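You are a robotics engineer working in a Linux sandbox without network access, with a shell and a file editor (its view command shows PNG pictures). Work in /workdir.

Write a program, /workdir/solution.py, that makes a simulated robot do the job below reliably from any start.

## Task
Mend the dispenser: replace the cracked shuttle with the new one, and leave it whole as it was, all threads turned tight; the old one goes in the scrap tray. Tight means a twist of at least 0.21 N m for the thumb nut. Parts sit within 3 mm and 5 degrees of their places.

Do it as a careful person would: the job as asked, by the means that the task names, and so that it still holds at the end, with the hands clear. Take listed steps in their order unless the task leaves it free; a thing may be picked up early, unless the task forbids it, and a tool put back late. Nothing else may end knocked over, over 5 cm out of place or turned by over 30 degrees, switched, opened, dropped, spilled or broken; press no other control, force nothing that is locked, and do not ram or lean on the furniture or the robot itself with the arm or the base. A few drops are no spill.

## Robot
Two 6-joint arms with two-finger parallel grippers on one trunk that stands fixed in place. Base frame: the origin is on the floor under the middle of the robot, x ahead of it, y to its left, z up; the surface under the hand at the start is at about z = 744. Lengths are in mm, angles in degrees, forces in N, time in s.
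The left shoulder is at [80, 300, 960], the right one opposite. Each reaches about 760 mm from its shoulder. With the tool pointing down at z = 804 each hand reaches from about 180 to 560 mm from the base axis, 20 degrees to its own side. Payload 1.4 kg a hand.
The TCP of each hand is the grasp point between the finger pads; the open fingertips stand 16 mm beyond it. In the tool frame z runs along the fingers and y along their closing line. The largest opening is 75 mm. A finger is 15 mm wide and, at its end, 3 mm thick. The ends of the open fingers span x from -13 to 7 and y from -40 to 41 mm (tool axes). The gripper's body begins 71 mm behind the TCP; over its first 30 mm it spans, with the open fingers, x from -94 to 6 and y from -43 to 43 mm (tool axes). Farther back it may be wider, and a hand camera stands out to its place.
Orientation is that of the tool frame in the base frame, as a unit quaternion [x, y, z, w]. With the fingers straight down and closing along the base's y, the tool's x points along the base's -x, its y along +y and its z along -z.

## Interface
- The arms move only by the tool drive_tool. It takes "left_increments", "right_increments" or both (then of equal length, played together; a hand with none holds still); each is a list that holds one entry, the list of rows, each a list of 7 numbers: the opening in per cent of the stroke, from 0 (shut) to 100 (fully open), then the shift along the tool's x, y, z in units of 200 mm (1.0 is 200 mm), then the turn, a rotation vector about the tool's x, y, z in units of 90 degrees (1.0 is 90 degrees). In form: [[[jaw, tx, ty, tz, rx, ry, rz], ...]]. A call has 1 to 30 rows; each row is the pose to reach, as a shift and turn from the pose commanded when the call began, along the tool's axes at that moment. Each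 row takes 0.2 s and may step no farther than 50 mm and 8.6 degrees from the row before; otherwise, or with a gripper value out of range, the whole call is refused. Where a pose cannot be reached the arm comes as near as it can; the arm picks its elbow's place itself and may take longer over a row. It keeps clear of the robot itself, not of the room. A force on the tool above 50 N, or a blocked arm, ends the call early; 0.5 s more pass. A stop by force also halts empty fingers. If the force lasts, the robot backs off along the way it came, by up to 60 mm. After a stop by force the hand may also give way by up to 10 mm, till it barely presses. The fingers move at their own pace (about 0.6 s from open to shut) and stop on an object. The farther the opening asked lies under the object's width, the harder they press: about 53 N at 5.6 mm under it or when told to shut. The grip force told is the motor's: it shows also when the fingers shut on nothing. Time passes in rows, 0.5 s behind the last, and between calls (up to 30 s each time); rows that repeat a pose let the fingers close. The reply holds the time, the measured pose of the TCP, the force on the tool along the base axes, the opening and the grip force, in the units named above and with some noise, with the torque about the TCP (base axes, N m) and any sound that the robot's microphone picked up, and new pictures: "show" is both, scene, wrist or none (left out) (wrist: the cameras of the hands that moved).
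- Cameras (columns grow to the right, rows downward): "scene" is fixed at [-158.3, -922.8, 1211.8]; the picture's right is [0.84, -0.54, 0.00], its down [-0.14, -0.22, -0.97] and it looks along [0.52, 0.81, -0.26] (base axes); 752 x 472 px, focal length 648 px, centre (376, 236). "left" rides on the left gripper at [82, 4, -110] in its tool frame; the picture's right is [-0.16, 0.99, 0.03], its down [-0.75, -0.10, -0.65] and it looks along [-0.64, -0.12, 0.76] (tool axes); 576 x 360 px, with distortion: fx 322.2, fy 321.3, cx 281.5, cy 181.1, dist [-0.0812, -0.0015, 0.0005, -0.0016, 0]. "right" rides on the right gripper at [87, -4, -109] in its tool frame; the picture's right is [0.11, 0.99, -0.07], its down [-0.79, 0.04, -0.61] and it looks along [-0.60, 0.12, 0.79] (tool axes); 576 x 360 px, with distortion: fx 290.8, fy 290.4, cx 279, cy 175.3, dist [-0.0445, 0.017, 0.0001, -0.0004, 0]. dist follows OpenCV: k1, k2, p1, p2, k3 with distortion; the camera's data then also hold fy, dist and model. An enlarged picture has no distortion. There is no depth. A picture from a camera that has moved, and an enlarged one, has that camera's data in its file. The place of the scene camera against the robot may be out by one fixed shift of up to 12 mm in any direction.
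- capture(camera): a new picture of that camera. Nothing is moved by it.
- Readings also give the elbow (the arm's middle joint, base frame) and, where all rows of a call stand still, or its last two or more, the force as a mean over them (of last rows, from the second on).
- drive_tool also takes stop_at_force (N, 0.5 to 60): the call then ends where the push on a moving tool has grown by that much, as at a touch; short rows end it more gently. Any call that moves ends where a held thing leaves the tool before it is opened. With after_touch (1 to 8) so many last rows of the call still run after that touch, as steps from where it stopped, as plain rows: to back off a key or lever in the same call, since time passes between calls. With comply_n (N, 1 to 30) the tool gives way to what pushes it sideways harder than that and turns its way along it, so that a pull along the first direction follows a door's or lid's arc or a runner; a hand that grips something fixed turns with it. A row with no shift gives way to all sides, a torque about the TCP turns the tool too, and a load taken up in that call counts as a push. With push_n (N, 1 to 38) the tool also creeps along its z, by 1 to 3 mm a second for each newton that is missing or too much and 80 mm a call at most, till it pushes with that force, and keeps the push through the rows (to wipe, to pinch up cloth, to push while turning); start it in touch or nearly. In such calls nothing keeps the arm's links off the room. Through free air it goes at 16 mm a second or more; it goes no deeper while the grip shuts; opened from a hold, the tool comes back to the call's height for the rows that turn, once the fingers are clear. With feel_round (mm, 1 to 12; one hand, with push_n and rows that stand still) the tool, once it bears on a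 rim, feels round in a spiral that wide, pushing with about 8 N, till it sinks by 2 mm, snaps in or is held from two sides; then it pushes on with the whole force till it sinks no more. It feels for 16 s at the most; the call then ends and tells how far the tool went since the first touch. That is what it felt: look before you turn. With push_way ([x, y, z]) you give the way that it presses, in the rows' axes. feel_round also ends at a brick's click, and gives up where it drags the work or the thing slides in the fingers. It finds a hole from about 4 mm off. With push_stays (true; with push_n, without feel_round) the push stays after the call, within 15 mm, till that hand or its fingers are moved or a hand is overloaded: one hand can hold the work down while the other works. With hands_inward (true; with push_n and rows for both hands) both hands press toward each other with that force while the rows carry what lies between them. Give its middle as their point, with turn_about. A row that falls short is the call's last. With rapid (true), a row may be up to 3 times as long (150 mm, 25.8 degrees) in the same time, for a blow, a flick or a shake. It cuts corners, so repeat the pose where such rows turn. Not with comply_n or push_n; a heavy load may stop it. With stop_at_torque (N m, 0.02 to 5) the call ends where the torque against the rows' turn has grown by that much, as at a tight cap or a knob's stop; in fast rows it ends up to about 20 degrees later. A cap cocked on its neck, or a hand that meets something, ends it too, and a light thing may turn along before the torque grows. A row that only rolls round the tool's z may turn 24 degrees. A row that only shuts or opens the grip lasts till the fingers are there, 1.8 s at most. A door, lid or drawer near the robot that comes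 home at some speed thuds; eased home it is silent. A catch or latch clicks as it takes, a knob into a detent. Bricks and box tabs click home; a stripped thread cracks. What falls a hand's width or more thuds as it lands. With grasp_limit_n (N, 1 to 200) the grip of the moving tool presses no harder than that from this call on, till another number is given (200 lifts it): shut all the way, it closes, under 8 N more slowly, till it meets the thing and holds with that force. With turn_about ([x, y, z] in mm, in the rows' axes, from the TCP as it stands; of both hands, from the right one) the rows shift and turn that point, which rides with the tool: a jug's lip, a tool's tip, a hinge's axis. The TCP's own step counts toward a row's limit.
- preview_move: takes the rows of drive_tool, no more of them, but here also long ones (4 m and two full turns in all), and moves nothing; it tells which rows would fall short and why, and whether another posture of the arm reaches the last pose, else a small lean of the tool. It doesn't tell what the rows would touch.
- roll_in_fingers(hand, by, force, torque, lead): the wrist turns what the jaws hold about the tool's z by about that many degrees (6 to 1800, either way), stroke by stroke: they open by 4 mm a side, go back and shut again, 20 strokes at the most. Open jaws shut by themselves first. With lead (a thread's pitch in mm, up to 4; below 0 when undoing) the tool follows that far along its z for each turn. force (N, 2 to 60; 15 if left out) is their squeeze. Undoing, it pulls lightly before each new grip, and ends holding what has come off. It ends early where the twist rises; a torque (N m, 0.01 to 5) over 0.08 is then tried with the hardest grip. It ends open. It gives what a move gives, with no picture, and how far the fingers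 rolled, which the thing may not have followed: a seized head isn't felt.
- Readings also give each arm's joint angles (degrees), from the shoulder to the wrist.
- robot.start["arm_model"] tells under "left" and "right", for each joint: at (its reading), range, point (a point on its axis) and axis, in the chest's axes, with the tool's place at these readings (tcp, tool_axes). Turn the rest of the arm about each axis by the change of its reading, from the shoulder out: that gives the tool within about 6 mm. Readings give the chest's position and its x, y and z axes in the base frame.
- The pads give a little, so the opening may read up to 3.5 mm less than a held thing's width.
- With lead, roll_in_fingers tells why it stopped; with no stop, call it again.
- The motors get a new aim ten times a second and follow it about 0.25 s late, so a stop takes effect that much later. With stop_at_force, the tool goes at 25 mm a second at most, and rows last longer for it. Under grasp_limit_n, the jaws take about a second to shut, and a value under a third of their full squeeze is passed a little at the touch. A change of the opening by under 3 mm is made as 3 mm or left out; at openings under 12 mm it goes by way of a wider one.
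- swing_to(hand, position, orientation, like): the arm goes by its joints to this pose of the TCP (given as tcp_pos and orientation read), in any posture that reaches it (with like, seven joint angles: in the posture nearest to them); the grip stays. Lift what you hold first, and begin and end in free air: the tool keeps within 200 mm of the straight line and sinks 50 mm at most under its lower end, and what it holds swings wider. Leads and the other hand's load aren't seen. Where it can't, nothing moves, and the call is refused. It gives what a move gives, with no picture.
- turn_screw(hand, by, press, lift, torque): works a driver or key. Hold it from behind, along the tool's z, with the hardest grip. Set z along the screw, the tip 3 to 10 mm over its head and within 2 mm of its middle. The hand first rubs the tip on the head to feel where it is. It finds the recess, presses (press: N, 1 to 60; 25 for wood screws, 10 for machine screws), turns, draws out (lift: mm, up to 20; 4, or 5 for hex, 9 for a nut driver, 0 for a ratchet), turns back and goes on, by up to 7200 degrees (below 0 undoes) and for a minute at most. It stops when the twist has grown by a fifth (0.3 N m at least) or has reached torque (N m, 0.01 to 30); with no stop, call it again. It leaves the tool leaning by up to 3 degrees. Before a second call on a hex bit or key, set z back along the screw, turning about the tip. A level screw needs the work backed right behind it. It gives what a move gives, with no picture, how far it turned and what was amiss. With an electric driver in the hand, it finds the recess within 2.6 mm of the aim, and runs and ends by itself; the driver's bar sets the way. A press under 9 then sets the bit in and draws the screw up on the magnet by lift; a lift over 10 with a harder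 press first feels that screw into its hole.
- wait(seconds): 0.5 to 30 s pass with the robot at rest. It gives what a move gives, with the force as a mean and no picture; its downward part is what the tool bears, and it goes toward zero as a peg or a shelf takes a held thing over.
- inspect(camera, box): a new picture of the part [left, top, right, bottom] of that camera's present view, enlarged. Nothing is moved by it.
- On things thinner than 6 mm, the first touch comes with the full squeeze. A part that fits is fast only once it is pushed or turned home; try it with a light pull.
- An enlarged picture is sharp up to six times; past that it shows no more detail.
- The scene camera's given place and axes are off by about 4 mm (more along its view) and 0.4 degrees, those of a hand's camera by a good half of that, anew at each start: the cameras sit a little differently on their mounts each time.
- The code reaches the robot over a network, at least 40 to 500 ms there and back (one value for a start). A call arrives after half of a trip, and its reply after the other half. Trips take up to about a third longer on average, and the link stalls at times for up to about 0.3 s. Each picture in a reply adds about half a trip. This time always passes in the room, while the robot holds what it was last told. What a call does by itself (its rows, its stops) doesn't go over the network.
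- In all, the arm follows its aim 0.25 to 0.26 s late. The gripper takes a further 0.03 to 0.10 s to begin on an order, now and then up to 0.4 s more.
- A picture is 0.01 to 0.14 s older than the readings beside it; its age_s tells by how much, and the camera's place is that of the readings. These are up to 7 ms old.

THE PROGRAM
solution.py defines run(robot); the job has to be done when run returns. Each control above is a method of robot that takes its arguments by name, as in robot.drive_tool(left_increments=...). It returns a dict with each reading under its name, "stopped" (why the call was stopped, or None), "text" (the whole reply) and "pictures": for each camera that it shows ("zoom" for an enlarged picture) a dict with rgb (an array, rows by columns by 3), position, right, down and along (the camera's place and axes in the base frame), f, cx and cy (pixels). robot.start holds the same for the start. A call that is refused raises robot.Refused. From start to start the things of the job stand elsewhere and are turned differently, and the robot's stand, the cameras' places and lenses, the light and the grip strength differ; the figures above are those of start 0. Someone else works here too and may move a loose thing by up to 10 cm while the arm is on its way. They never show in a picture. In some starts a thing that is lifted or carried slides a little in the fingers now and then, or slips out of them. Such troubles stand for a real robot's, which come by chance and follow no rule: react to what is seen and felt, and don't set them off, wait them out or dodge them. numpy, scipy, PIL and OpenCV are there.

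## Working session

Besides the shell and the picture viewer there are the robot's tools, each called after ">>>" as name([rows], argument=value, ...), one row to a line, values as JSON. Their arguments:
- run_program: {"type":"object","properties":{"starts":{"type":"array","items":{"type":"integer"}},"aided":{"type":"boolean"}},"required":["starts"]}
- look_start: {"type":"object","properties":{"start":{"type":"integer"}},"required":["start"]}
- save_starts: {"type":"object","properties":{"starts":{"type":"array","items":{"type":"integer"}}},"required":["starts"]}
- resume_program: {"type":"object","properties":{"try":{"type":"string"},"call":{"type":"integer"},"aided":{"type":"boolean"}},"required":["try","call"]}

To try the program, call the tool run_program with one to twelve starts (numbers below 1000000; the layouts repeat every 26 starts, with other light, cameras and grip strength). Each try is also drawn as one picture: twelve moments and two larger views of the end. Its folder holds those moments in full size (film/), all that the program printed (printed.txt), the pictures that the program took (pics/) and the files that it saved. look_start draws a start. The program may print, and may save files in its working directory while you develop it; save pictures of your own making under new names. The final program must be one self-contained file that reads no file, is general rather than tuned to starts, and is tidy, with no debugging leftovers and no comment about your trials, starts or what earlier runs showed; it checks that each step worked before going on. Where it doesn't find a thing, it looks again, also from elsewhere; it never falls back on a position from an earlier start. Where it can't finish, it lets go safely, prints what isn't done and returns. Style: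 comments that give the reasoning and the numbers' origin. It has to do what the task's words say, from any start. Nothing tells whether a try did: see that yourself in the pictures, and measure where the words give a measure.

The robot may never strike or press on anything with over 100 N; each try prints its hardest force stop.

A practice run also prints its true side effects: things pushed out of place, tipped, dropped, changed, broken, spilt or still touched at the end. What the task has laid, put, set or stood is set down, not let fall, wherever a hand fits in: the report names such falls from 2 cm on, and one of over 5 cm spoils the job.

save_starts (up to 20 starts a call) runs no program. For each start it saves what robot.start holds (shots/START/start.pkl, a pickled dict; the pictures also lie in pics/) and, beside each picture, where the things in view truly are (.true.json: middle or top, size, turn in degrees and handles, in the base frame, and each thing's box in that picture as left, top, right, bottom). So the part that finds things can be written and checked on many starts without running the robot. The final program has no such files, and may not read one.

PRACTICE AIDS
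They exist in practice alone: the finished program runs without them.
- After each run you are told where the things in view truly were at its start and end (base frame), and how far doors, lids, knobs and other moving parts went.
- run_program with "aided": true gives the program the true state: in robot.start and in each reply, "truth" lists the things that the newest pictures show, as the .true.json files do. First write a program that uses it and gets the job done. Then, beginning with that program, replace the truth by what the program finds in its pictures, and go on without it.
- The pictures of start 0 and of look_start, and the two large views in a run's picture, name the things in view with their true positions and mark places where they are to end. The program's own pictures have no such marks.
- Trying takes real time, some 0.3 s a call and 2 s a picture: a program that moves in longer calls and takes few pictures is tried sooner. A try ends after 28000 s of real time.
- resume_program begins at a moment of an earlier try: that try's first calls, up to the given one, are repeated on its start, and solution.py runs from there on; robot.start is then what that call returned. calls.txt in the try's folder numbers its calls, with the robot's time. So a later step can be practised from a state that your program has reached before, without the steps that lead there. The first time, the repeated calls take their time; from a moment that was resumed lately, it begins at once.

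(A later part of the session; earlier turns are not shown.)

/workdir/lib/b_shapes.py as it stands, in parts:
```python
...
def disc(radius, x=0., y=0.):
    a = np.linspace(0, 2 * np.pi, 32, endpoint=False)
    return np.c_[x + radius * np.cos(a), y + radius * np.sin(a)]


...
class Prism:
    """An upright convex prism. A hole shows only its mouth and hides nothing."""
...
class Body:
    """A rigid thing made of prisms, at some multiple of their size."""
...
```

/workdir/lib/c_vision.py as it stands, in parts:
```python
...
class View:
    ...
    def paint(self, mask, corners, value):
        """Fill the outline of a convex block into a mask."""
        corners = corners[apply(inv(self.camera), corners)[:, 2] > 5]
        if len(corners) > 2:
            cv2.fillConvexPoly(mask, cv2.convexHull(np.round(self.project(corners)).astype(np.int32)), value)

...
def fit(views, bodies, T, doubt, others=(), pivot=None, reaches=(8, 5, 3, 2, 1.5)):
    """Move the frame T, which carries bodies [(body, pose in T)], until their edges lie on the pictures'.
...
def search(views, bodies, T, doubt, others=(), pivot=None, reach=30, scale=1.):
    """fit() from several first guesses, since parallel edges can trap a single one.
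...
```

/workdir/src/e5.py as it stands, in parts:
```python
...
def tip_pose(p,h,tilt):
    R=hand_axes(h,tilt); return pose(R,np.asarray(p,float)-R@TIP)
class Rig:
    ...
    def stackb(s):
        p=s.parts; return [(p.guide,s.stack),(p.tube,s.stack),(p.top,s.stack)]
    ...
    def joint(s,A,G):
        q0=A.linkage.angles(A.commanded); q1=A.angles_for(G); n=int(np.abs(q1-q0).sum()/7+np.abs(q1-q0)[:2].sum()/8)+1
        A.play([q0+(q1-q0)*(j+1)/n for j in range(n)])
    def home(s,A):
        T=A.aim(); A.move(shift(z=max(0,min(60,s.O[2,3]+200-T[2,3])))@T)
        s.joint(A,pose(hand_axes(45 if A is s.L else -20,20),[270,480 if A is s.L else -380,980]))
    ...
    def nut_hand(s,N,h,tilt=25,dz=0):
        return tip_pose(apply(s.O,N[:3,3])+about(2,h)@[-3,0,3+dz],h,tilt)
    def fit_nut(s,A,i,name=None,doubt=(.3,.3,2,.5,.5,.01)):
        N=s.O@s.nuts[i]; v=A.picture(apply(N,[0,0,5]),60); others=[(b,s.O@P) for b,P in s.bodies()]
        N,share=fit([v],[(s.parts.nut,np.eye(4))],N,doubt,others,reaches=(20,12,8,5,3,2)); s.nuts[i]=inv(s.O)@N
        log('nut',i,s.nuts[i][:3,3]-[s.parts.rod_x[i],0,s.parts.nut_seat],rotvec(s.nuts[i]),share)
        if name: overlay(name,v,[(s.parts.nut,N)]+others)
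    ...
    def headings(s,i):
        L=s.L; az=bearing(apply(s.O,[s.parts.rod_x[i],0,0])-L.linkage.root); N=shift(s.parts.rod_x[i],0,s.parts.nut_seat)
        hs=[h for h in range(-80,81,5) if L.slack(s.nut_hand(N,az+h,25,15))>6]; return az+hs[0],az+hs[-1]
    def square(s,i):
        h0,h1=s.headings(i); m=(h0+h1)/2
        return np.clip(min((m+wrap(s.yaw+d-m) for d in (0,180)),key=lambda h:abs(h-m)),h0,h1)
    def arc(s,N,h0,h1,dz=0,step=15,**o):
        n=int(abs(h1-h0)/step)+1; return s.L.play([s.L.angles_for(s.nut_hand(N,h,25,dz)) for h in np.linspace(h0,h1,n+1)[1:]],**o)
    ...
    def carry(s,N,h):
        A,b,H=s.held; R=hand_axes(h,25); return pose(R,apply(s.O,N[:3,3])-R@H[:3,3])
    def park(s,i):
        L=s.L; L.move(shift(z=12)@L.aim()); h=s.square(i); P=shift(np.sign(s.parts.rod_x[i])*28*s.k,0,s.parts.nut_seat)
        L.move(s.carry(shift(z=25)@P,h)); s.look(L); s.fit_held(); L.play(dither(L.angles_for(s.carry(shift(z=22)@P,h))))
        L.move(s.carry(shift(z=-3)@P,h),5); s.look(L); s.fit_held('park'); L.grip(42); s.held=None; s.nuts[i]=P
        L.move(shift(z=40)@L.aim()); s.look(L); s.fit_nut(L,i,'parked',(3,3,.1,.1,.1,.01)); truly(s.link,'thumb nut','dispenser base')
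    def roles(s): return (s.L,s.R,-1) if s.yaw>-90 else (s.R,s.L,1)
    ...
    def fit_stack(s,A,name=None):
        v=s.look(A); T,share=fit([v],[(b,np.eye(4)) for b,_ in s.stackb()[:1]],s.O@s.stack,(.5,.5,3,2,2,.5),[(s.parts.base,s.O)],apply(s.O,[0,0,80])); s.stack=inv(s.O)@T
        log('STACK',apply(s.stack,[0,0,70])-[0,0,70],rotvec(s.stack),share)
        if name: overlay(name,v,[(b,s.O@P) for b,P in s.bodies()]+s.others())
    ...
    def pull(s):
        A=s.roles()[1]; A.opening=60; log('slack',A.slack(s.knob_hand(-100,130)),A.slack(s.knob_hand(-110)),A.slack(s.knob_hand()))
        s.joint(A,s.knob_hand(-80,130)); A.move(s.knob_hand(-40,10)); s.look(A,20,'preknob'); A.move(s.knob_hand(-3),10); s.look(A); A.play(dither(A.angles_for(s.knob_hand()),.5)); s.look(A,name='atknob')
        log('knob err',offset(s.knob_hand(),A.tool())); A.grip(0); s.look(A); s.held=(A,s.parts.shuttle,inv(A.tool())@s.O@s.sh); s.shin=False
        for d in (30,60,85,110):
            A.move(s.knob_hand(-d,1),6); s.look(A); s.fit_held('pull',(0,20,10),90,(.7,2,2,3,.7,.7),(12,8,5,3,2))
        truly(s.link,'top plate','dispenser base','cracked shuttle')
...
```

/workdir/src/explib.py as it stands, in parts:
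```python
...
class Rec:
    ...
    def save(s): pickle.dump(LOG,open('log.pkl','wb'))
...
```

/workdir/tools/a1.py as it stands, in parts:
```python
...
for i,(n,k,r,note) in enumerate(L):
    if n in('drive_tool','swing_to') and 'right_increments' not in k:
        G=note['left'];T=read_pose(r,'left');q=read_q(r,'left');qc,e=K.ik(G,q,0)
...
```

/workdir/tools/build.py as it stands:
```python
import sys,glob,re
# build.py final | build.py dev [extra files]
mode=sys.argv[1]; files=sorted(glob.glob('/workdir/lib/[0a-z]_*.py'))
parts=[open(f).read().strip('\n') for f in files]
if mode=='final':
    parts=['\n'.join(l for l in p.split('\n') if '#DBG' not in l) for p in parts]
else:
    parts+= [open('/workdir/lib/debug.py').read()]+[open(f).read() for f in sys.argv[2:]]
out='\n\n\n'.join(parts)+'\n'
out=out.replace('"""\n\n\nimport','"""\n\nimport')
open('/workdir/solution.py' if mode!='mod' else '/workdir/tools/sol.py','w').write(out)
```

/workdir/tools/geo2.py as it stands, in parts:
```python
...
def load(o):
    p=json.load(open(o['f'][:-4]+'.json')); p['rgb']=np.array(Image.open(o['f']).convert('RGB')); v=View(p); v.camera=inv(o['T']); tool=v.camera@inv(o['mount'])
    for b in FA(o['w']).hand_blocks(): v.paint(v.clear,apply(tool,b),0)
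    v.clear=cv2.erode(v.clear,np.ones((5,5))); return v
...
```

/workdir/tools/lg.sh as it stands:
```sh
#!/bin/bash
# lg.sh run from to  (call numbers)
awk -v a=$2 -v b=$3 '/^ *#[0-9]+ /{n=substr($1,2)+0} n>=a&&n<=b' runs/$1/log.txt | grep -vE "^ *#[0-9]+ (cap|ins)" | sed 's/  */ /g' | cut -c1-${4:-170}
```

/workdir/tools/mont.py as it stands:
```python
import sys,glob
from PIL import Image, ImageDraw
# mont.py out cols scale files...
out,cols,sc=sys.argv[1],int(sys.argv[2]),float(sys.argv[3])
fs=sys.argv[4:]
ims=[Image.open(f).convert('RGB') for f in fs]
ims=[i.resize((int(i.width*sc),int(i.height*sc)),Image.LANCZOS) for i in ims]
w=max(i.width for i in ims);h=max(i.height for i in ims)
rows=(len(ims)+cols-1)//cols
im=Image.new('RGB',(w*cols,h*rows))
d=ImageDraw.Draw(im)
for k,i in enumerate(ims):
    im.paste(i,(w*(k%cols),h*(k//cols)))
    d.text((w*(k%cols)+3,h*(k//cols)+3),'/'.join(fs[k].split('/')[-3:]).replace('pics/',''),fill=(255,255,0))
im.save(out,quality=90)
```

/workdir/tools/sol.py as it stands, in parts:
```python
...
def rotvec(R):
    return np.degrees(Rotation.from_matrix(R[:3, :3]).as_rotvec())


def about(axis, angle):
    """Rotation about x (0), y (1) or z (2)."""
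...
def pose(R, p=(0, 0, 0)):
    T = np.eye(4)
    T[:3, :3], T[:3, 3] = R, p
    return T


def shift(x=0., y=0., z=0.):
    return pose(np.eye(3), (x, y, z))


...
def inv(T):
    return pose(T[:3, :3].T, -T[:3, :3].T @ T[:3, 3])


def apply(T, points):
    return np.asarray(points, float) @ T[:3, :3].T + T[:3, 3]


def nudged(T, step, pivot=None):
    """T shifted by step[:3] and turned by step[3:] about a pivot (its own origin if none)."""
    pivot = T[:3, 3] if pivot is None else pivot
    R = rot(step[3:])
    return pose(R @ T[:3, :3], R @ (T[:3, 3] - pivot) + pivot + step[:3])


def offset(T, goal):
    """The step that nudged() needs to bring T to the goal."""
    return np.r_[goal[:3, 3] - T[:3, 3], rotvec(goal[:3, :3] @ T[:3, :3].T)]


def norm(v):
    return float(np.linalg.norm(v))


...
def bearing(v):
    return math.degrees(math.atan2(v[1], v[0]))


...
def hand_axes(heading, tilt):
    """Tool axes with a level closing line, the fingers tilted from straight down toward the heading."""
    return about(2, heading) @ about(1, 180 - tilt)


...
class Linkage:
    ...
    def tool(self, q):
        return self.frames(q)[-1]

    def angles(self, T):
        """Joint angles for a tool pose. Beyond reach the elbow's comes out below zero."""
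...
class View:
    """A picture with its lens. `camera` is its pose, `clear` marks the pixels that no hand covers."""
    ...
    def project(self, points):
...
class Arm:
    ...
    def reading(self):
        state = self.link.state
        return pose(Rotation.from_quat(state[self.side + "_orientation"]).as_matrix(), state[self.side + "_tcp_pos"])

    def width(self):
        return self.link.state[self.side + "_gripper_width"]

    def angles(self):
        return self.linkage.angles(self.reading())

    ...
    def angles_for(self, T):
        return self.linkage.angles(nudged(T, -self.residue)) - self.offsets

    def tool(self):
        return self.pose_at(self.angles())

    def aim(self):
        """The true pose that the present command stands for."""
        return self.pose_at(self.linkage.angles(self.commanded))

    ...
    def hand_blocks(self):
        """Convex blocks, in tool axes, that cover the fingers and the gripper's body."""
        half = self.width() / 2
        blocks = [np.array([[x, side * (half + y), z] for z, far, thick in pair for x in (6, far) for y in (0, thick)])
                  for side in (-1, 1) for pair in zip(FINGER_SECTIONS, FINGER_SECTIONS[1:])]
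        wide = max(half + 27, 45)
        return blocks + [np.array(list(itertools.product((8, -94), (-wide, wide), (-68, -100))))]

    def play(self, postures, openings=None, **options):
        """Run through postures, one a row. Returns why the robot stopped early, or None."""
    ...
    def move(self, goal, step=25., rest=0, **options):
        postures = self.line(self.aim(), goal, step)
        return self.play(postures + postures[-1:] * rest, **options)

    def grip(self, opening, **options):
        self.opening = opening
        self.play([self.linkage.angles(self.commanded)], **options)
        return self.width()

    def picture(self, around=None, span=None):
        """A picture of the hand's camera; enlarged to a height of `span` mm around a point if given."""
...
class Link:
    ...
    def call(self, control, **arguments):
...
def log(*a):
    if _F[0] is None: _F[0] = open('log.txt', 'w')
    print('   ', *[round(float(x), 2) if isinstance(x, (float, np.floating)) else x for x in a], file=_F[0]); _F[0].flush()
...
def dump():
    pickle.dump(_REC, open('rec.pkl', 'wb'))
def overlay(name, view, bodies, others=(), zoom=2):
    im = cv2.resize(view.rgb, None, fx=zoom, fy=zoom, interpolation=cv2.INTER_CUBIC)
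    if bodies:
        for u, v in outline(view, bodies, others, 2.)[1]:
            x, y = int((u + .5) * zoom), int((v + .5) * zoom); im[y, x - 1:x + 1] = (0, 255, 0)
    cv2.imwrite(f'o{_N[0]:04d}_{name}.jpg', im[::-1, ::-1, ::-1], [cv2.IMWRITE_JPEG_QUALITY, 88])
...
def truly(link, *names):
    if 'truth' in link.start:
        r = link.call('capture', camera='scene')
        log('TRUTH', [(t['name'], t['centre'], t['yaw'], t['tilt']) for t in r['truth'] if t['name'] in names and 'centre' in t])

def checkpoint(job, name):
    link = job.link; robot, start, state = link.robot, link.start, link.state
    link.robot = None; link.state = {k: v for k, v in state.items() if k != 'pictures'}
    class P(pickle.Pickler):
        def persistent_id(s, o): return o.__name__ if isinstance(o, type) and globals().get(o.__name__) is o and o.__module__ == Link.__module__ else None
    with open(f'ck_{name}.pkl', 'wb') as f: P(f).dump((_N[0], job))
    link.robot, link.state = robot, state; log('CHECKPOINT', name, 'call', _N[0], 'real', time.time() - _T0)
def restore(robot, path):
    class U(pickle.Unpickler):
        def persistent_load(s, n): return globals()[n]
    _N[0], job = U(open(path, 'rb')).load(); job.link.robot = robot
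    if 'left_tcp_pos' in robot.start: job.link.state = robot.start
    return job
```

```bash
cd /workdir && cat > src/e6m.py <<'E'
import glob
SOFT=np.degrees(1/np.array([80,80,80,10,10,10.]))/1000
SHAKE=np.array([.9,1.,-1.4,1.,1.,1.])
def give(A,q,F):
    p=A.linkage.tool(q)[:3,3]; return SOFT*(np.array([A.linkage.tool(q+.01*e)[:3,3]-p for e in np.eye(6)])@F)/math.radians(.01)
def glide(A,G,F=(0,0,0),step=4,shake=.6,tail=4,bias=0,**o):
    q0=A.linkage.angles(A.commanded); q=A.angles_for(G); q1=q+give(A,q,np.array(F,float))+bias
    T0,T1=A.linkage.tool(q0),A.linkage.tool(q1); w=offset(T0,T1); n=max(1,math.ceil(max(norm(w[:3])/step,norm(w[3:])/4)))
    qs=[A.linkage.angles(nudged(T0,w*(j+1)/n)) for j in range(n)]+[q1]*tail; amp=[shake]*n+[shake*(1-(j+1)/tail) for j in range(tail)]
    A.play([x+SHAKE*a*(-1)**(len(qs)-j) for j,(x,a) in enumerate(zip(qs,amp))],rapid=True,**o); log('  glide err',offset(G,A.tool()),'dq',q1-A.angles()); return q-A.angles()
class Rig2(Rig):
    def bodies(s):
        p=s.parts; return [(p.base,np.eye(4))]+([] if s.up else s.stackb())+([(p.shuttle,s.sh)] if s.shin else [])
    def others(s):
        o=[(s.parts.nut,s.O@s.stack@N) for N in s.nuts if N is not None]
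        if s.up: o+=[(b,s.O@P) for b,P in s.stackb()]
        if s.held: o.append((s.held[1],s.held[0].tool()@s.held[2]))
        return o
    def look(s,A,reach=0,name=None):
        v=A.picture(); T,share=search([v],s.bodies(),s.O,[5,5,5,1,1,1.5],s.others(),A.tool()[:3,3])
        true=s.O@inv(T)@A.tool(); A.residue=offset(A.linkage.tool(A.angles()+A.offsets),true); v.camera=true@A.mount
        log('look',A.side,share,'res',A.residue)
        if name: overlay(name,v,[(b,s.O@P) for b,P in s.bodies()]+s.others())
        return v
    def guide_hand(s,back=0,up=0,tilt=61):
        e=s.roles()[2]; return s.O@tip_pose([e*(40*s.k+back),0,66.6*s.k+1+up],90+90*e,tilt)
    def knob_hand(s,dy=0,dz=0): return s.O@tip_pose([0,-50*s.k+dy,50*s.k+4+dz],90,38)
    def lift(s):
        A=s.roles()[0]; A.opening=72
        s.joint(A,s.guide_hand(70,130)); A.move(s.guide_hand(45,20)); s.look(A); glide(A,s.guide_hand(0,4),step=12,shake=.8); s.look(A); glide(A,s.guide_hand(),shake=.7)
        A.grip(0); s.look(A,name='atguide'); s.anchor=A.tool(); log('anchor err',offset(s.guide_hand(),s.anchor)); s.up=True; s.F=2.; G=shift(z=16*s.k)@s.anchor
        for j in range(6):
            glide(A,G,(0,0,s.F),shake=.7); miss=G[2,3]-A.tool()[2,3]; log('LIFT',s.F,miss)
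            if abs(miss)<.8: break
            s.F+=.17*miss
        s.stack=shift(z=A.tool()[2,3]-s.anchor[2,3]); s.fit_stack(A,'lift')
    def lower(s):
        A=s.roles()[0]; s.fit_stack(A); glide(A,shift(z=-apply(s.stack,[0,0,70])[2]+70)@A.tool(),(0,0,0.5),shake=.7); A.grip(72); s.up=False; s.stack=np.eye(4); A.move(s.guide_hand(5,8)); A.move(s.guide_hand(50,25)); s.look(A,name='lowered'); A.move(s.guide_hand(70,130)); s.home(A)
    def see_shuttle(s,name=None):
        Hd,A=s.roles(); v1=s.look(A); _,b,H=s.held; N=A.tool()@H; others=[(b_,s.O@P) for b_,P in s.bodies()]+s.others()[:-1]; v2=s.look(Hd)
        for blk in A.hand_blocks(): v2.paint(v2.clear,apply(A.tool(),blk),0)
        v2.clear=cv2.erode(v2.clear,np.ones((3,3)))
        for nm,vs in(('own',[v1]),('holder',[v2]),('both',[v1,v2])):
            M,share=fit(vs,[(b,np.eye(4))],N,(.7,2,2,3,.7,.7),others,A.tool()[:3,3]); S=inv(s.O)@M; log('   SH',nm,share,'nose',apply(S,[0,66*s.k,0])-[0,-26*s.k,50*s.k],rotvec(S),'inhand',offset(H,inv(A.tool())@M))
        s.held=(A,b,inv(A.tool())@M)
        if name: overlay(name+'A',v1,[(b,M)]+others); overlay(name+'B',v2,[(b,M)]+others)
        return S
    def pull(s):
        A=s.roles()[1]; A.opening=50
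        s.joint(A,s.knob_hand(-80,130)); A.move(s.knob_hand(-35,10)); s.look(A); glide(A,s.knob_hand(),step=10,shake=.8); s.look(A,name='atknob'); log('knob err',offset(s.knob_hand(),A.tool()))
        A.grip(0); s.look(A); s.held=(A,s.parts.shuttle,inv(A.tool())@s.O@s.sh); s.shin=False; T=A.tool()
        glide(A,shift(*(s.O[:3,1]*-102*s.k))@T,(0,0,.6),step=8); s.see_shuttle('out')
    def push(s,dx):
        A=s.roles()[1]; at=lambda d,x=0,z=2: s.O@shift(x,d*s.k,50*s.k+z)@inv(s.held[2]); F=(0,0,.8)
        for j in range(3):
            dq=glide(A,at(-100,dx),F,shake=1,tail=6,bias=s.bias); S=s.see_shuttle(); e=apply(S,[0,66*s.k,0])-[dx,0,50*s.k+2]; log('NOSE',e)
            if abs(e[0])<.6 and abs(e[2])<1: break
            s.bias=s.bias+.8*dq
        glide(A,at(-78,dx),F,step=3,bias=s.bias); S=s.see_shuttle('enter'); log('ENTER',dx,apply(S,[0,66*s.k,0])-[0,-26*s.k,50*s.k]); return at
    def pick_nut(s,i):
        L=s.L; h=s.square(i); L.opening=42; s.joint(L,s.nut_hand(s.nuts[i],h,25,45)); s.look(L); s.fit_nut(L,i,None,(3,3,.1,.1,.1,.01)); glide(L,s.nut_hand(s.nuts[i],h),step=12,shake=.8)
        L.grip(0); s.held=(L,s.parts.nut,inv(L.tool())@s.O@s.nuts[i]); s.nuts[i]=None; L.move(shift(z=28)@L.aim()); return h
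    def see_nut(s,i,name=None):
        L=s.L; s.look(L); A,b,H=s.held; N=A.tool()@H; R=s.O@shift(s.parts.rod_x[i],0,s.parts.rod_top); v=A.picture(R[:3,3],55); bs=[(b_,s.O@P) for b_,P in s.bodies()]
        N,share=fit([v],[(b,np.eye(4))],N,(2,2,2,1,1,.01),bs+s.others()[:-1],N[:3,3],(20,12,8,5,3,2)); s.held=(A,b,inv(A.tool())@N)
        rod=Body([Prism(disc(3),-11.4,0)],s.k); R2,sh2=fit([v],[(rod,np.eye(4))],R,(1,1,.05,.01,.01,.01),[(b,N)]+s.others()[:-1],None,(8,5,3,2)); ax=about(2,-bearing(L.tool()[:3,2]))
        log('NUT rel rod (fwd,left,up)',ax@(N[:3,3]-R[:3,3]),'tilt',ax@N[:3,2]*57.3,share,'rod',ax@(R2[:3,3]-R[:3,3]),sh2,'inhand',s.held[2][:3,3])
        if name: overlay(name,v,[(b,N),(rod,R2)])
        return N[2,3]-R[2,3]
    def put_nut(s,i,h,off):
        L=s.L; at=lambda z: shift(*(about(2,h)@[*off,0]))@s.carry(shift(s.parts.rod_x[i],0,s.parts.rod_top+z),h); F=(0,0,.45)
        glide(L,at(5),F,8,1,6); s.see_nut(i); glide(L,at(2),F,8,.8,5); s.see_nut(i,'hover'); glide(L,at(-6),(0,0,-1),2,.5); z=s.see_nut(i,'down'); log('PUT',off,z)
        return z<-2
def run(robot):
    try: main(robot)
    except Exception: log(traceback.format_exc()); print('crash')
    finally: dump()
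def main(robot):
    g=restore(robot,CK); g.__class__=Rig2; g.bias=np.zeros(6); L=g.L
    if 'S' in DO:
        g.lift(); g.pull(); A=g.roles()[1]; checkpoint(g,'pulled')
        for dx in (2.,0):
            at=g.push(dx)
        glide(A,at(0,0,.5),g.O[:3,1]*1.5+[0,0,.4],step=8); g.see_shuttle('in')
        A.grip(50); g.held=None; g.shin=True; A.move(g.knob_hand(-50,10)); A.move(g.knob_hand(-80,130)); g.home(A); g.lower(); checkpoint(g,'lowered')
    if 'N' in DO:
        i=0; h=g.pick_nut(i)
        for off in ((2,0),(0,1.2),(0,0),(.8,0),(-.8,0),(0,.8),(0,-.8)):
            ok=g.put_nut(i,h,off)
            if ok and max(off)<1: break
            L.move(shift(z=14)@L.aim())
        checkpoint(g,'nuton')
        h0,h1=g.headings(i); g.nuts[i]=shift(g.parts.rod_x[i],0,(inv(g.O)@L.tool()@g.held[2])[2,3]); g.held=None
        g.arc(g.nuts[i],h,h0,-3,rapid=True)
        for st in range(16):
            L.grip(42); g.arc(g.nuts[i],h0,h1,1,22,rapid=True); z=g.nuts[i][2,3]-g.parts.nut_seat
            if st in(0,1,5) or z<1.5:
                g.look(L); g.fit_nut(L,i); g.nuts[i]=shift(g.parts.rod_x[i],0,g.nuts[i][2,3]); z=g.nuts[i][2,3]-g.parts.nut_seat; L.move(g.nut_hand(g.nuts[i],h1))
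            L.grip(0)
            if z>.9: g.arc(g.nuts[i],h1,h0,-1,22,rapid=True)
            elif g.arc(g.nuts[i],h1,h0,-1,5.5,stop_at_torque=.15): break
            g.nuts[i][2,3]-=(h1-h0)/360
        log(g.link.state['text']); log(g.link.call('wait',seconds=1)['text']); h=bearing(L.tool()[:3,2]); log('heading',h,h0,h1)
        log(g.link.robot.preview_move(left_increments=[[[0,0,0,0,0,0,0]]])['text'])
        T=L.reading(); r=g.link.call('swing_to',hand='left',position=T[:3,3].tolist(),orientation=Rotation.from_matrix(T[:3,:3]).as_quat().tolist()); L.commanded=T; T=L.tool(); c=apply(g.O,g.nuts[i][:3,3])
        for a in (0,1,2,3,4,5,6,8,10,12,14,17,20,24,28):
            q=L.angles_for(nudged(T,np.r_[0,0,0,0,0,-a],c)); L.play([q]*3); log('TW',a,'turned',offset(T,L.tool())[5],'dq',q-L.angles())
            if a in(6,14): g.look(L); truly(g.link,'thumb nut','dispenser base')
E
echo "CK='/workdir/runs/010_start23/ck_parked.pkl'; DO='SN'" > /tmp/cfg.py; python3 tools/build.py dev src/e5.py src/e6m.py /tmp/cfg.py
```

```text
(no output)
```

>>> resume_program(try="010_start23", call=178, aided=true)

```text
start 23: the program ran to its end; ended at 312 s after 21 calls; force stops 0; side effects: mend guide is still touched; mend cracked is still touched; picture: runs/011_start23/film.png
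truly, at the start (base frame, mm): dispenser base middle [470.0, 229.0, 823.0], turned -90.0 degrees; shuttle middle [409.0, -14.0, 760.0], turned 108.0 degrees; guide plate middle [475.0, 229.0, 812.0], turned -90.0 degrees; pink hopper cone middle [475.0, 229.0, 821.0], turned -90.0 degrees; hopper tube middle [475.0, 229.0, 849.0], turned -90.0 degrees; top plate middle [475.0, 229.0, 891.0], turned -90.0 degrees; thumb nut middle [475.0, 276.0, 896.0], turned -90.0 degrees; thumb nut middle [476.0, 182.0, 896.0], turned -90.0 degrees; cracked shuttle middle [478.0, 229.0, 807.0], turned -90.0 degrees; scrap tray top [460.0, -132.0, 750.0], turned -97.0 degrees; scrap tray middle [460.0, -132.0, 760.0], turned -97.0 degrees; folded pink t-shirt middle [424.0, -621.0, 776.0], turned -90.0 degrees; folded pink t-shirt middle [428.0, -628.0, 756.0], turned -93.0 degrees; spinner leaflet middle [772.0, 394.0, 884.0], turned 89.0 degrees; kit leaflet middle [746.0, -544.0, 884.0], turned 75.0 degrees; dispenser leaflet middle [759.0, -46.0, 884.0], turned -91.0 degrees
truly, at the end (base frame, mm): dispenser base middle [439.0, 239.0, 823.0], turned -85.0 degrees; shuttle middle [409.0, -14.0, 760.0], turned 108.0 degrees; guide plate middle [444.0, 240.0, 828.0], turned -85.0 degrees; pink hopper cone middle [444.0, 240.0, 837.0], turned -84.0 degrees; hopper tube middle [444.0, 240.0, 865.0], turned -86.0 degrees; top plate middle [446.0, 240.0, 908.0], turned -85.0 degrees; thumb nut middle [444.0, 268.0, 912.0], turned -132.0 degrees; thumb nut middle [447.0, 217.0, 913.0], turned -123.0 degrees; cracked shuttle middle [416.0, 238.0, 825.0], turned -86.0 degrees; scrap tray top [460.0, -132.0, 750.0], turned -97.0 degrees; scrap tray middle [460.0, -132.0, 760.0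], turned -97.0 degrees; dispenser leaflet middle [759.0, -46.0, 884.0], turned -91.0 degrees; spinner leaflet middle [772.0, 394.0, 884.0], turned 89.0 degrees
crash
```

```bash
cd /workdir; tools/lg.sh 011_start23 0 999 200; cd runs; python3 ../tools/mont.py /tmp/m.jpg 2 0.7 011_start23/o*.jpg $(ls 011_start23/film/*|tail -1)
```

```text
 #179 drive R 30r t275.1 p[475.8,-175.2,994.2] F[-3.5,-2.3,-0.9] M[-0.01,0.07,-0.02] w71.9 g0.1 
 #180 drive R 26r t280.9 p[475.7,114.5,961.5] F[-5.5,-4.4,-0.8] M[0.0,-0.06,-0.06] w71.9 g0.0 
 #181 drive R 5r t282.4 p[475.0,142.3,853.9] F[-2.2,-0.9,1.5] M[-0.02,0.08,0.05] w71.9 g0.1 
 look right 0.73 res [ 1.41 -1.78 0.53 -0.77 -0.16 -0.06]
 #183 drive R 9r rapid=True t285.1 p[472.8,188.9,837.4] F[1.8,2.2,-0.3] M[-0.01,-0.01,-0.01] w71.9 g0.0 
 glide err [ 0.08 -0.67 3.55 0.18 -0.2 0.1 ] dq [ 0.07 0.55 -0.38 -0. 0.13 0.14]
 look right 0.74 res [-0.24 0.07 -0.54 -0.74 -0.03 0.41]
 #185 drive R 5r rapid=True t286.8 p[475.1,187.8,834.4] F[2.1,1.9,-0.4] M[-0.04,0.01,-0.11] w71.9 g0.0 
 glide err [ 0.7 0.09 3.41 0.14 -0.1 -0.19] dq [ 0.02 0.38 -0.07 -0.02 -0.1 -0.18]
 #186 drive R 1r t288.3 p[474.5,188.8,834.4] F[1.97,1.12,0.56] M[-0.04,0.08,-0.01] w48.0 g56.1 
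 look right 0.71 res [-0.33 -0.47 -0.26 -0.85 -0.08 0.44]
 anchor err [ 0.03 0.54 3.68 0.09 -0.07 -0.12]
 #188 drive R 14r rapid=True t291.9 p[474.3,188.2,840.9] F[-1.0,0.0,-3.5] M[-0.05,0.06,0.01] w48.0 g56.4 
 glide err [-0.22 -0.58 -8.47 -0.83 -0.09 -0.33] dq [-0.17 -1.59 -0.6 -1.61 -1.46 0.26]
 LIFT 2.0 8.47
 #189 drive R 8r rapid=True t294.1 p[474.7,188.9,847.2] F[2.4,2.3,-2.3] M[-0.14,0.03,-0.04] w48.0 g55.8 
 glide err [ 0.26 0.15 -2.17 -0.07 -0.07 -0.04] dq [-0.02 -1.77 -0.92 -2.71 -1.2 0.01]
 LIFT 3.44 2.17
 #190 drive R 5r rapid=True t295.6 p[474.0,189.5,849.9] F[-1.5,-1.1,-2.6] M[-0.1,0.03,0.02] w48.0 g55.6 
 glide err [-0.38 0.79 0.51 0.29 -0.15 0.1 ] dq [-0.05 -1.58 -1.36 -2.67 -1.09 -0.13]
 LIFT 3.81 -0.51
 look right 0.69 res [ 0.06 -1.66 -1.61 -0.99 0.11 0.09]
 STACK [ 0.46 0.15 16.89] [-0.17 1.71 0.07] 0.96
 #192 drive L 29r t302.2 p[345.9,229.5,947.8] F[3.8,0.8,1.4] M[-0.01,0.06,-0.07] w50.2 g0.1 
 #193 drive L 6r t304.0 p[393.7,227.8,827.4] F[-0.5,0.0,2.2] M[0.03,0.09,0.02] w50.2 g0.1 
 look left 0.78 res [ 0.57 -1.68 2.32 0.2 1.37 -0.38]
 #195 drive L 8r rapid=True t306.3 p[421.0,228.8,807.0] F[-8.1,1.6,5.0] M[-0.38,-0.98,-0.26] w49.9 g0.1 
 glide err [-5.03 -1.69 2.17 -0.03 0.53 -0.84] dq [ 0.27 1.13 -0.48 -1.11 -0.46 -0.36]
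 look left 0.64 res [ 0.3 -1.53 0.1 -0.06 -0.18 -0.63]
 knob err [-5.3 -1.54 -0.05 -0.29 -1.02 -1.09]
 #197 drive L 1r t308.0 p[421.1,229.1,806.7] F[-7.6,1.11,4.37] M[0.1,-0.69,-0.13] w29.8 g55.4 
 look left 0.68 res [ 0.9 -0.15 -0.19 -0.39 -0.05 -1.72]
 #199 drive L 17r rapid=True t312.1 p[357.7,233.4,826.0] F[11.5,1.8,-4.8] M[0.01,0.63,0.25] w29.4 g54.8 
 glide err [31.54 4.67 16.78 -0.87 -6.91 3.92] dq [-1.45 -0.94 1.2 5.77 2.77 0.78]
 Traceback (most recent call last):
 File "solution.py", line 874, in run
 try: main(robot)
 ~~~~^^^^^^^
 File "solution.py", line 880, in main
 g.lift(); g.pull(); A=g.roles()[1]; checkpoint(g,'pulled')
 ~~~~~~^^
 File "solution.py", line 851, in pull
 glide(A,shift(*(s.O[:3,1]*-102*s.k))@T,(0,0,.6),step=8); s.see_shuttle('out')
 ~~~~~~~~~~~~~^^^^^^^
 File "solution.py", line 839, in see_shuttle
 Hd,A=s.roles(); v1=s.look(A); _,b,H=s.held; N=A.tool()@H; others=[(b_,s.O@P) for b_,P in s.bodies()]+s.others()[:-1]; v2=s.look(Hd)
 ^^^^
ValueError: too many values to unpack (expected 2)
```

View /tmp/m.jpg

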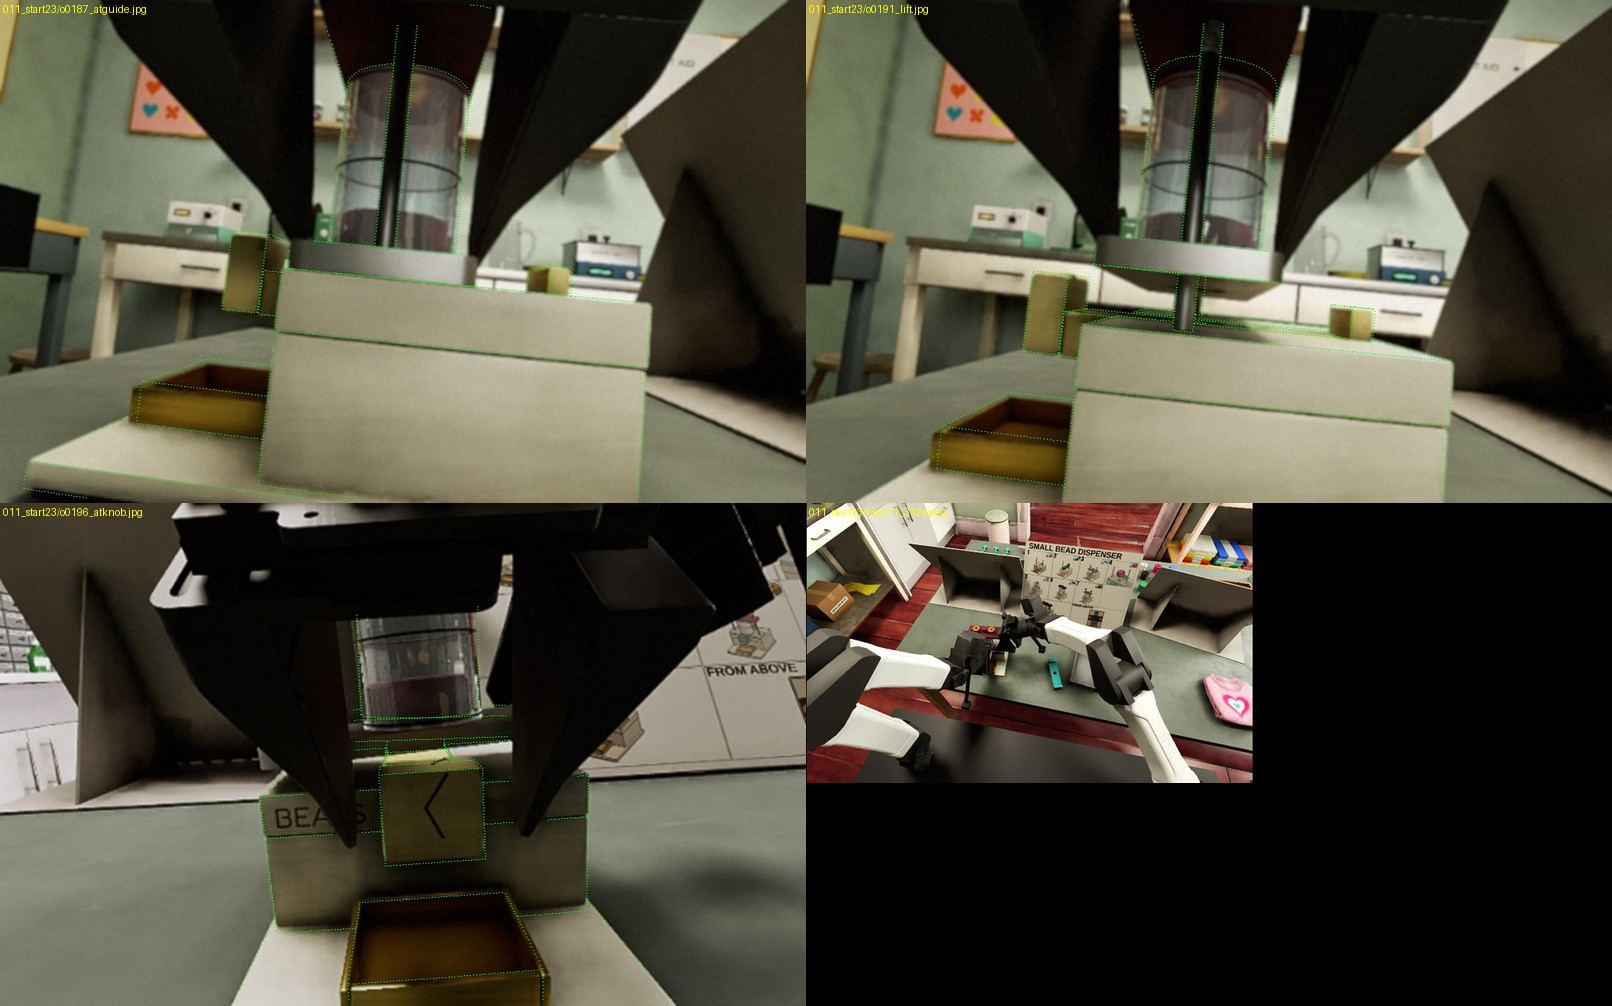

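```bash
cd /workdir && cat > /tmp/a.py <<'E'
import sys,pickle; sys.path.insert(0,'/workdir/tools')
from sol import *
from PIL import Image
out=Image.new('RGB',(1800,1200)); j=0
for s,side in((12,'left'),(21,'left'),(6,'right'),(0,'right'),(3,'left'),(1,'left')):
    st=pickle.load(open(f'/workdir/shots/{s}/start.pkl','rb')); v=View(st['pictures']['scene']); T=pose(Rotation.from_quat(st[side+'_orientation']).as_matrix(),st[side+'_tcp_pos'])
    c=v.project(apply(T,[-10,0,-90])); r=150*v.focal[0]/norm(T[:3,3]-v.camera[:3,3]); z=300/r
    M=np.array([[z,0,300-z*c[0]],[0,z,300-z*c[1]]]); im=cv2.warpAffine(v.rgb,M,(600,600),flags=cv2.INTER_CUBIC); im=(255*(im/255.)**.5).astype(np.uint8)
    for y in(-37.5,37.5):
        P=v.project(apply(T,[[6,y,-71],[6,y,15.5],[-5,y,15.5],[-53,y,-40],[-94,y,-71],[-94,y,-101],[6,y,-101]]))@M[:,:2].T+M[:,2]; cv2.polylines(im,[P.astype(np.int32)],True,(0,255,0) if y>0 else (255,0,0))
    out.paste(Image.fromarray(im),(600*(j%3),600*(j//3))); j+=1
out.save('/tmp/m.jpg',quality=90)
E
python3 /tmp/a.py
```

```text
(no output)
```

View /tmp/m.jpg

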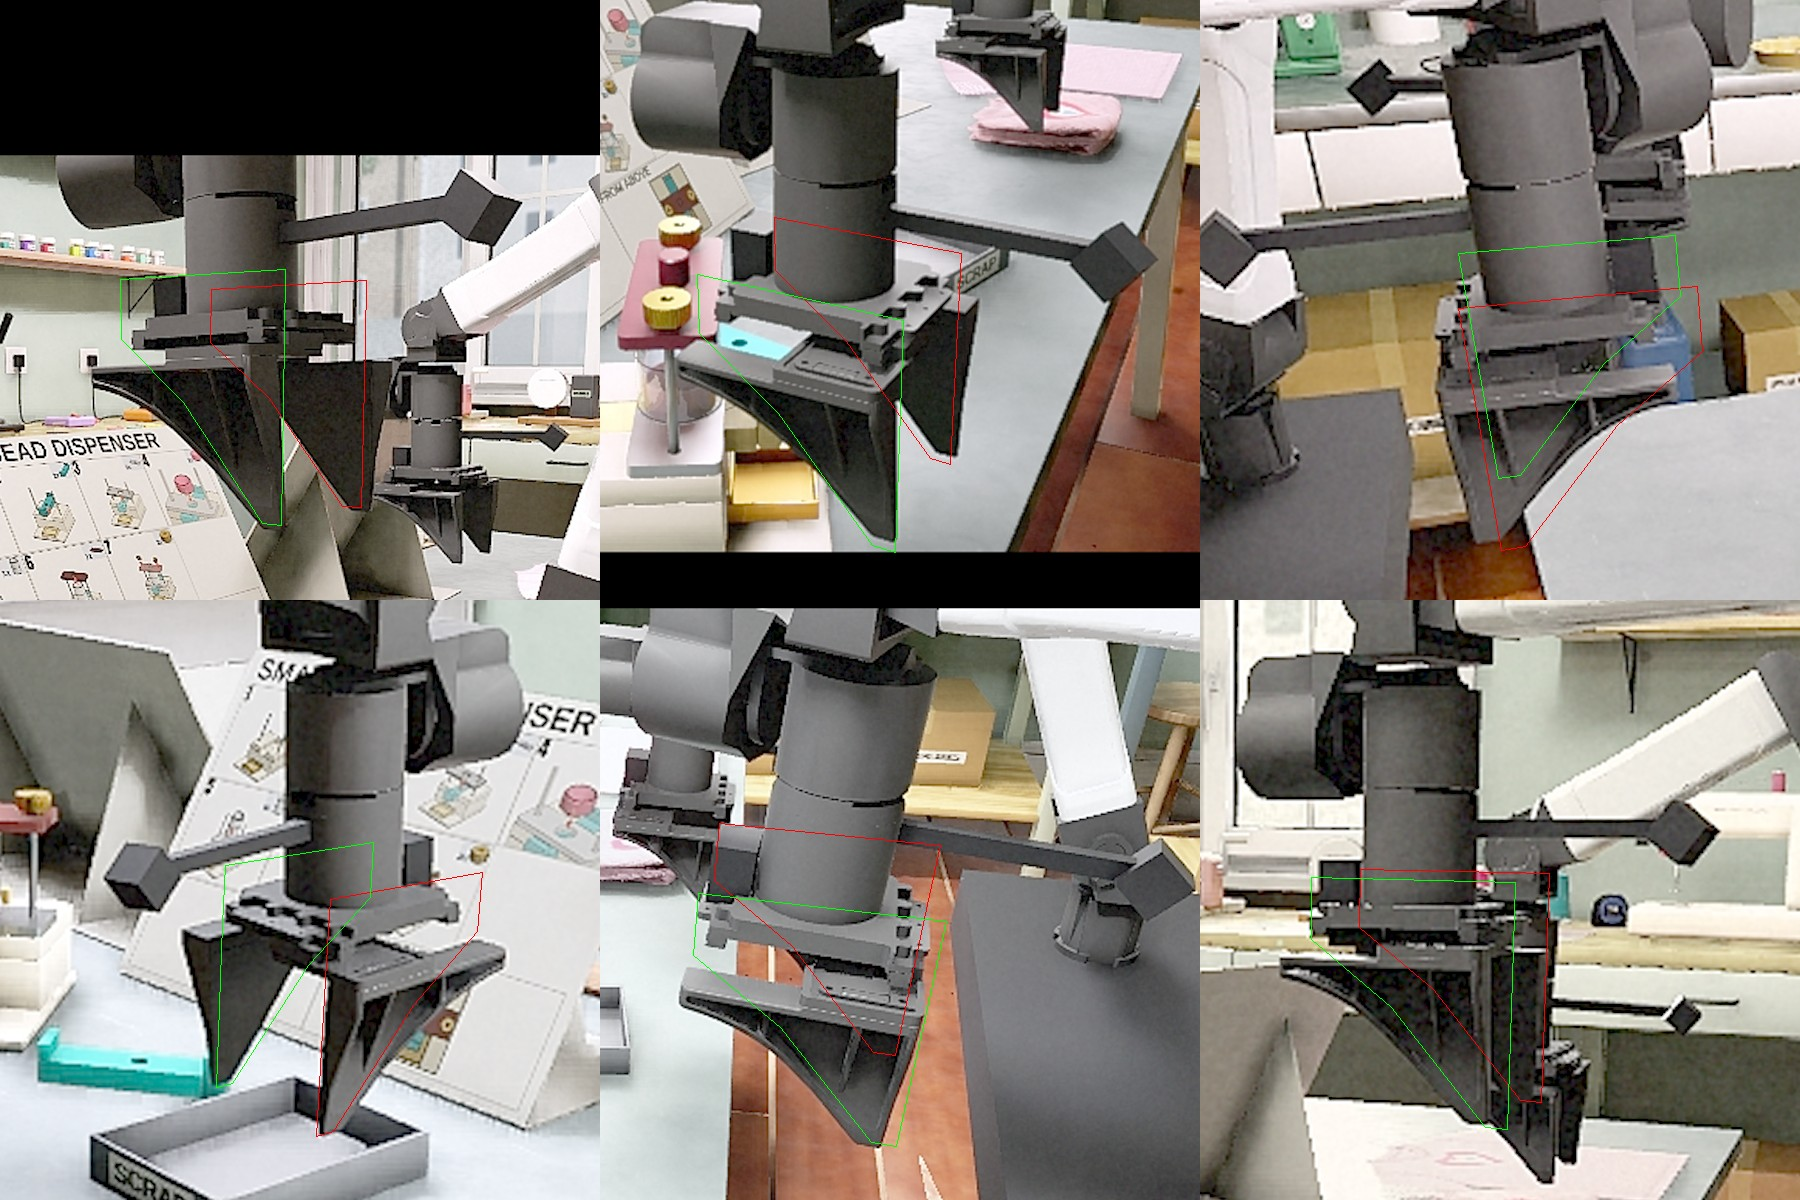

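```bash
cd /workdir && cat > src/e7m.py <<'E'
SHAKE=np.array([.9,1.,-1.4,1.,1.,1.])
def run(robot):
    try: main(robot)
    except Exception: log(traceback.format_exc()); print('crash')
    finally: dump()
def main(robot):
    g=Rig(robot); out={'views':[],'settle':[]}
    for A,sg in((g.L,1),(g.R,-1)):
        T=A.tool(); A.move(pose(T[:3,:3],[T[0,3]-15,T[1,3],max(T[2,3],990)]),40); A.opening=0
        A.move(pose(hand_axes(-15*sg,3),[320,200*sg,1030]),40); out['views'].append((A.side,A.picture(),A.width(),A.reading()))
        log('real',time.time()-_T0)
    rng=np.random.default_rng(int(g.O[0,3])); A=g.R
    G=[pose(hand_axes(40,60),[520,30,1030]),pose(hand_axes(30,25),[430,-120,960]),pose(hand_axes(-10,40),[430,-280,880])][int(g.O[0,3])%3]; A.move(G,40)
    alt=lambda amps,rep=1:[SHAKE*a*(-1)**j for j,a in enumerate(amps) for _ in range(rep)]+[0*SHAKE]
    modes={'a':alt([1,.83,.67,.5,.33,.17]),'b':alt([1.5,1.25,1,.8,.6,.4]),'c':alt([.7,.5,.35],2),'d':alt([1,1,1,.9,.8,.7,.6,.5,.4,.3])}
    for m,rows in modes.items():
        for j in range(7):
            q=A.angles_for(shift(*rng.uniform(-5,5,3))@G); q0=A.angles(); A.play([q+r for r in rows],rapid=True); out['settle'].append((m,q0,q,A.angles(),offset(A.linkage.tool(q),A.tool())))
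    log('real',time.time()-_T0,'sim',g.link.state['time_s'])
    out['views']=[(s,v.__dict__|{'tone':None},w,T) for s,v,w,T in out['views']]; pickle.dump(out,open('out.pkl','wb'))
E
python3 tools/build.py dev src/e5.py src/e7m.py
```

```text
(no output)
```

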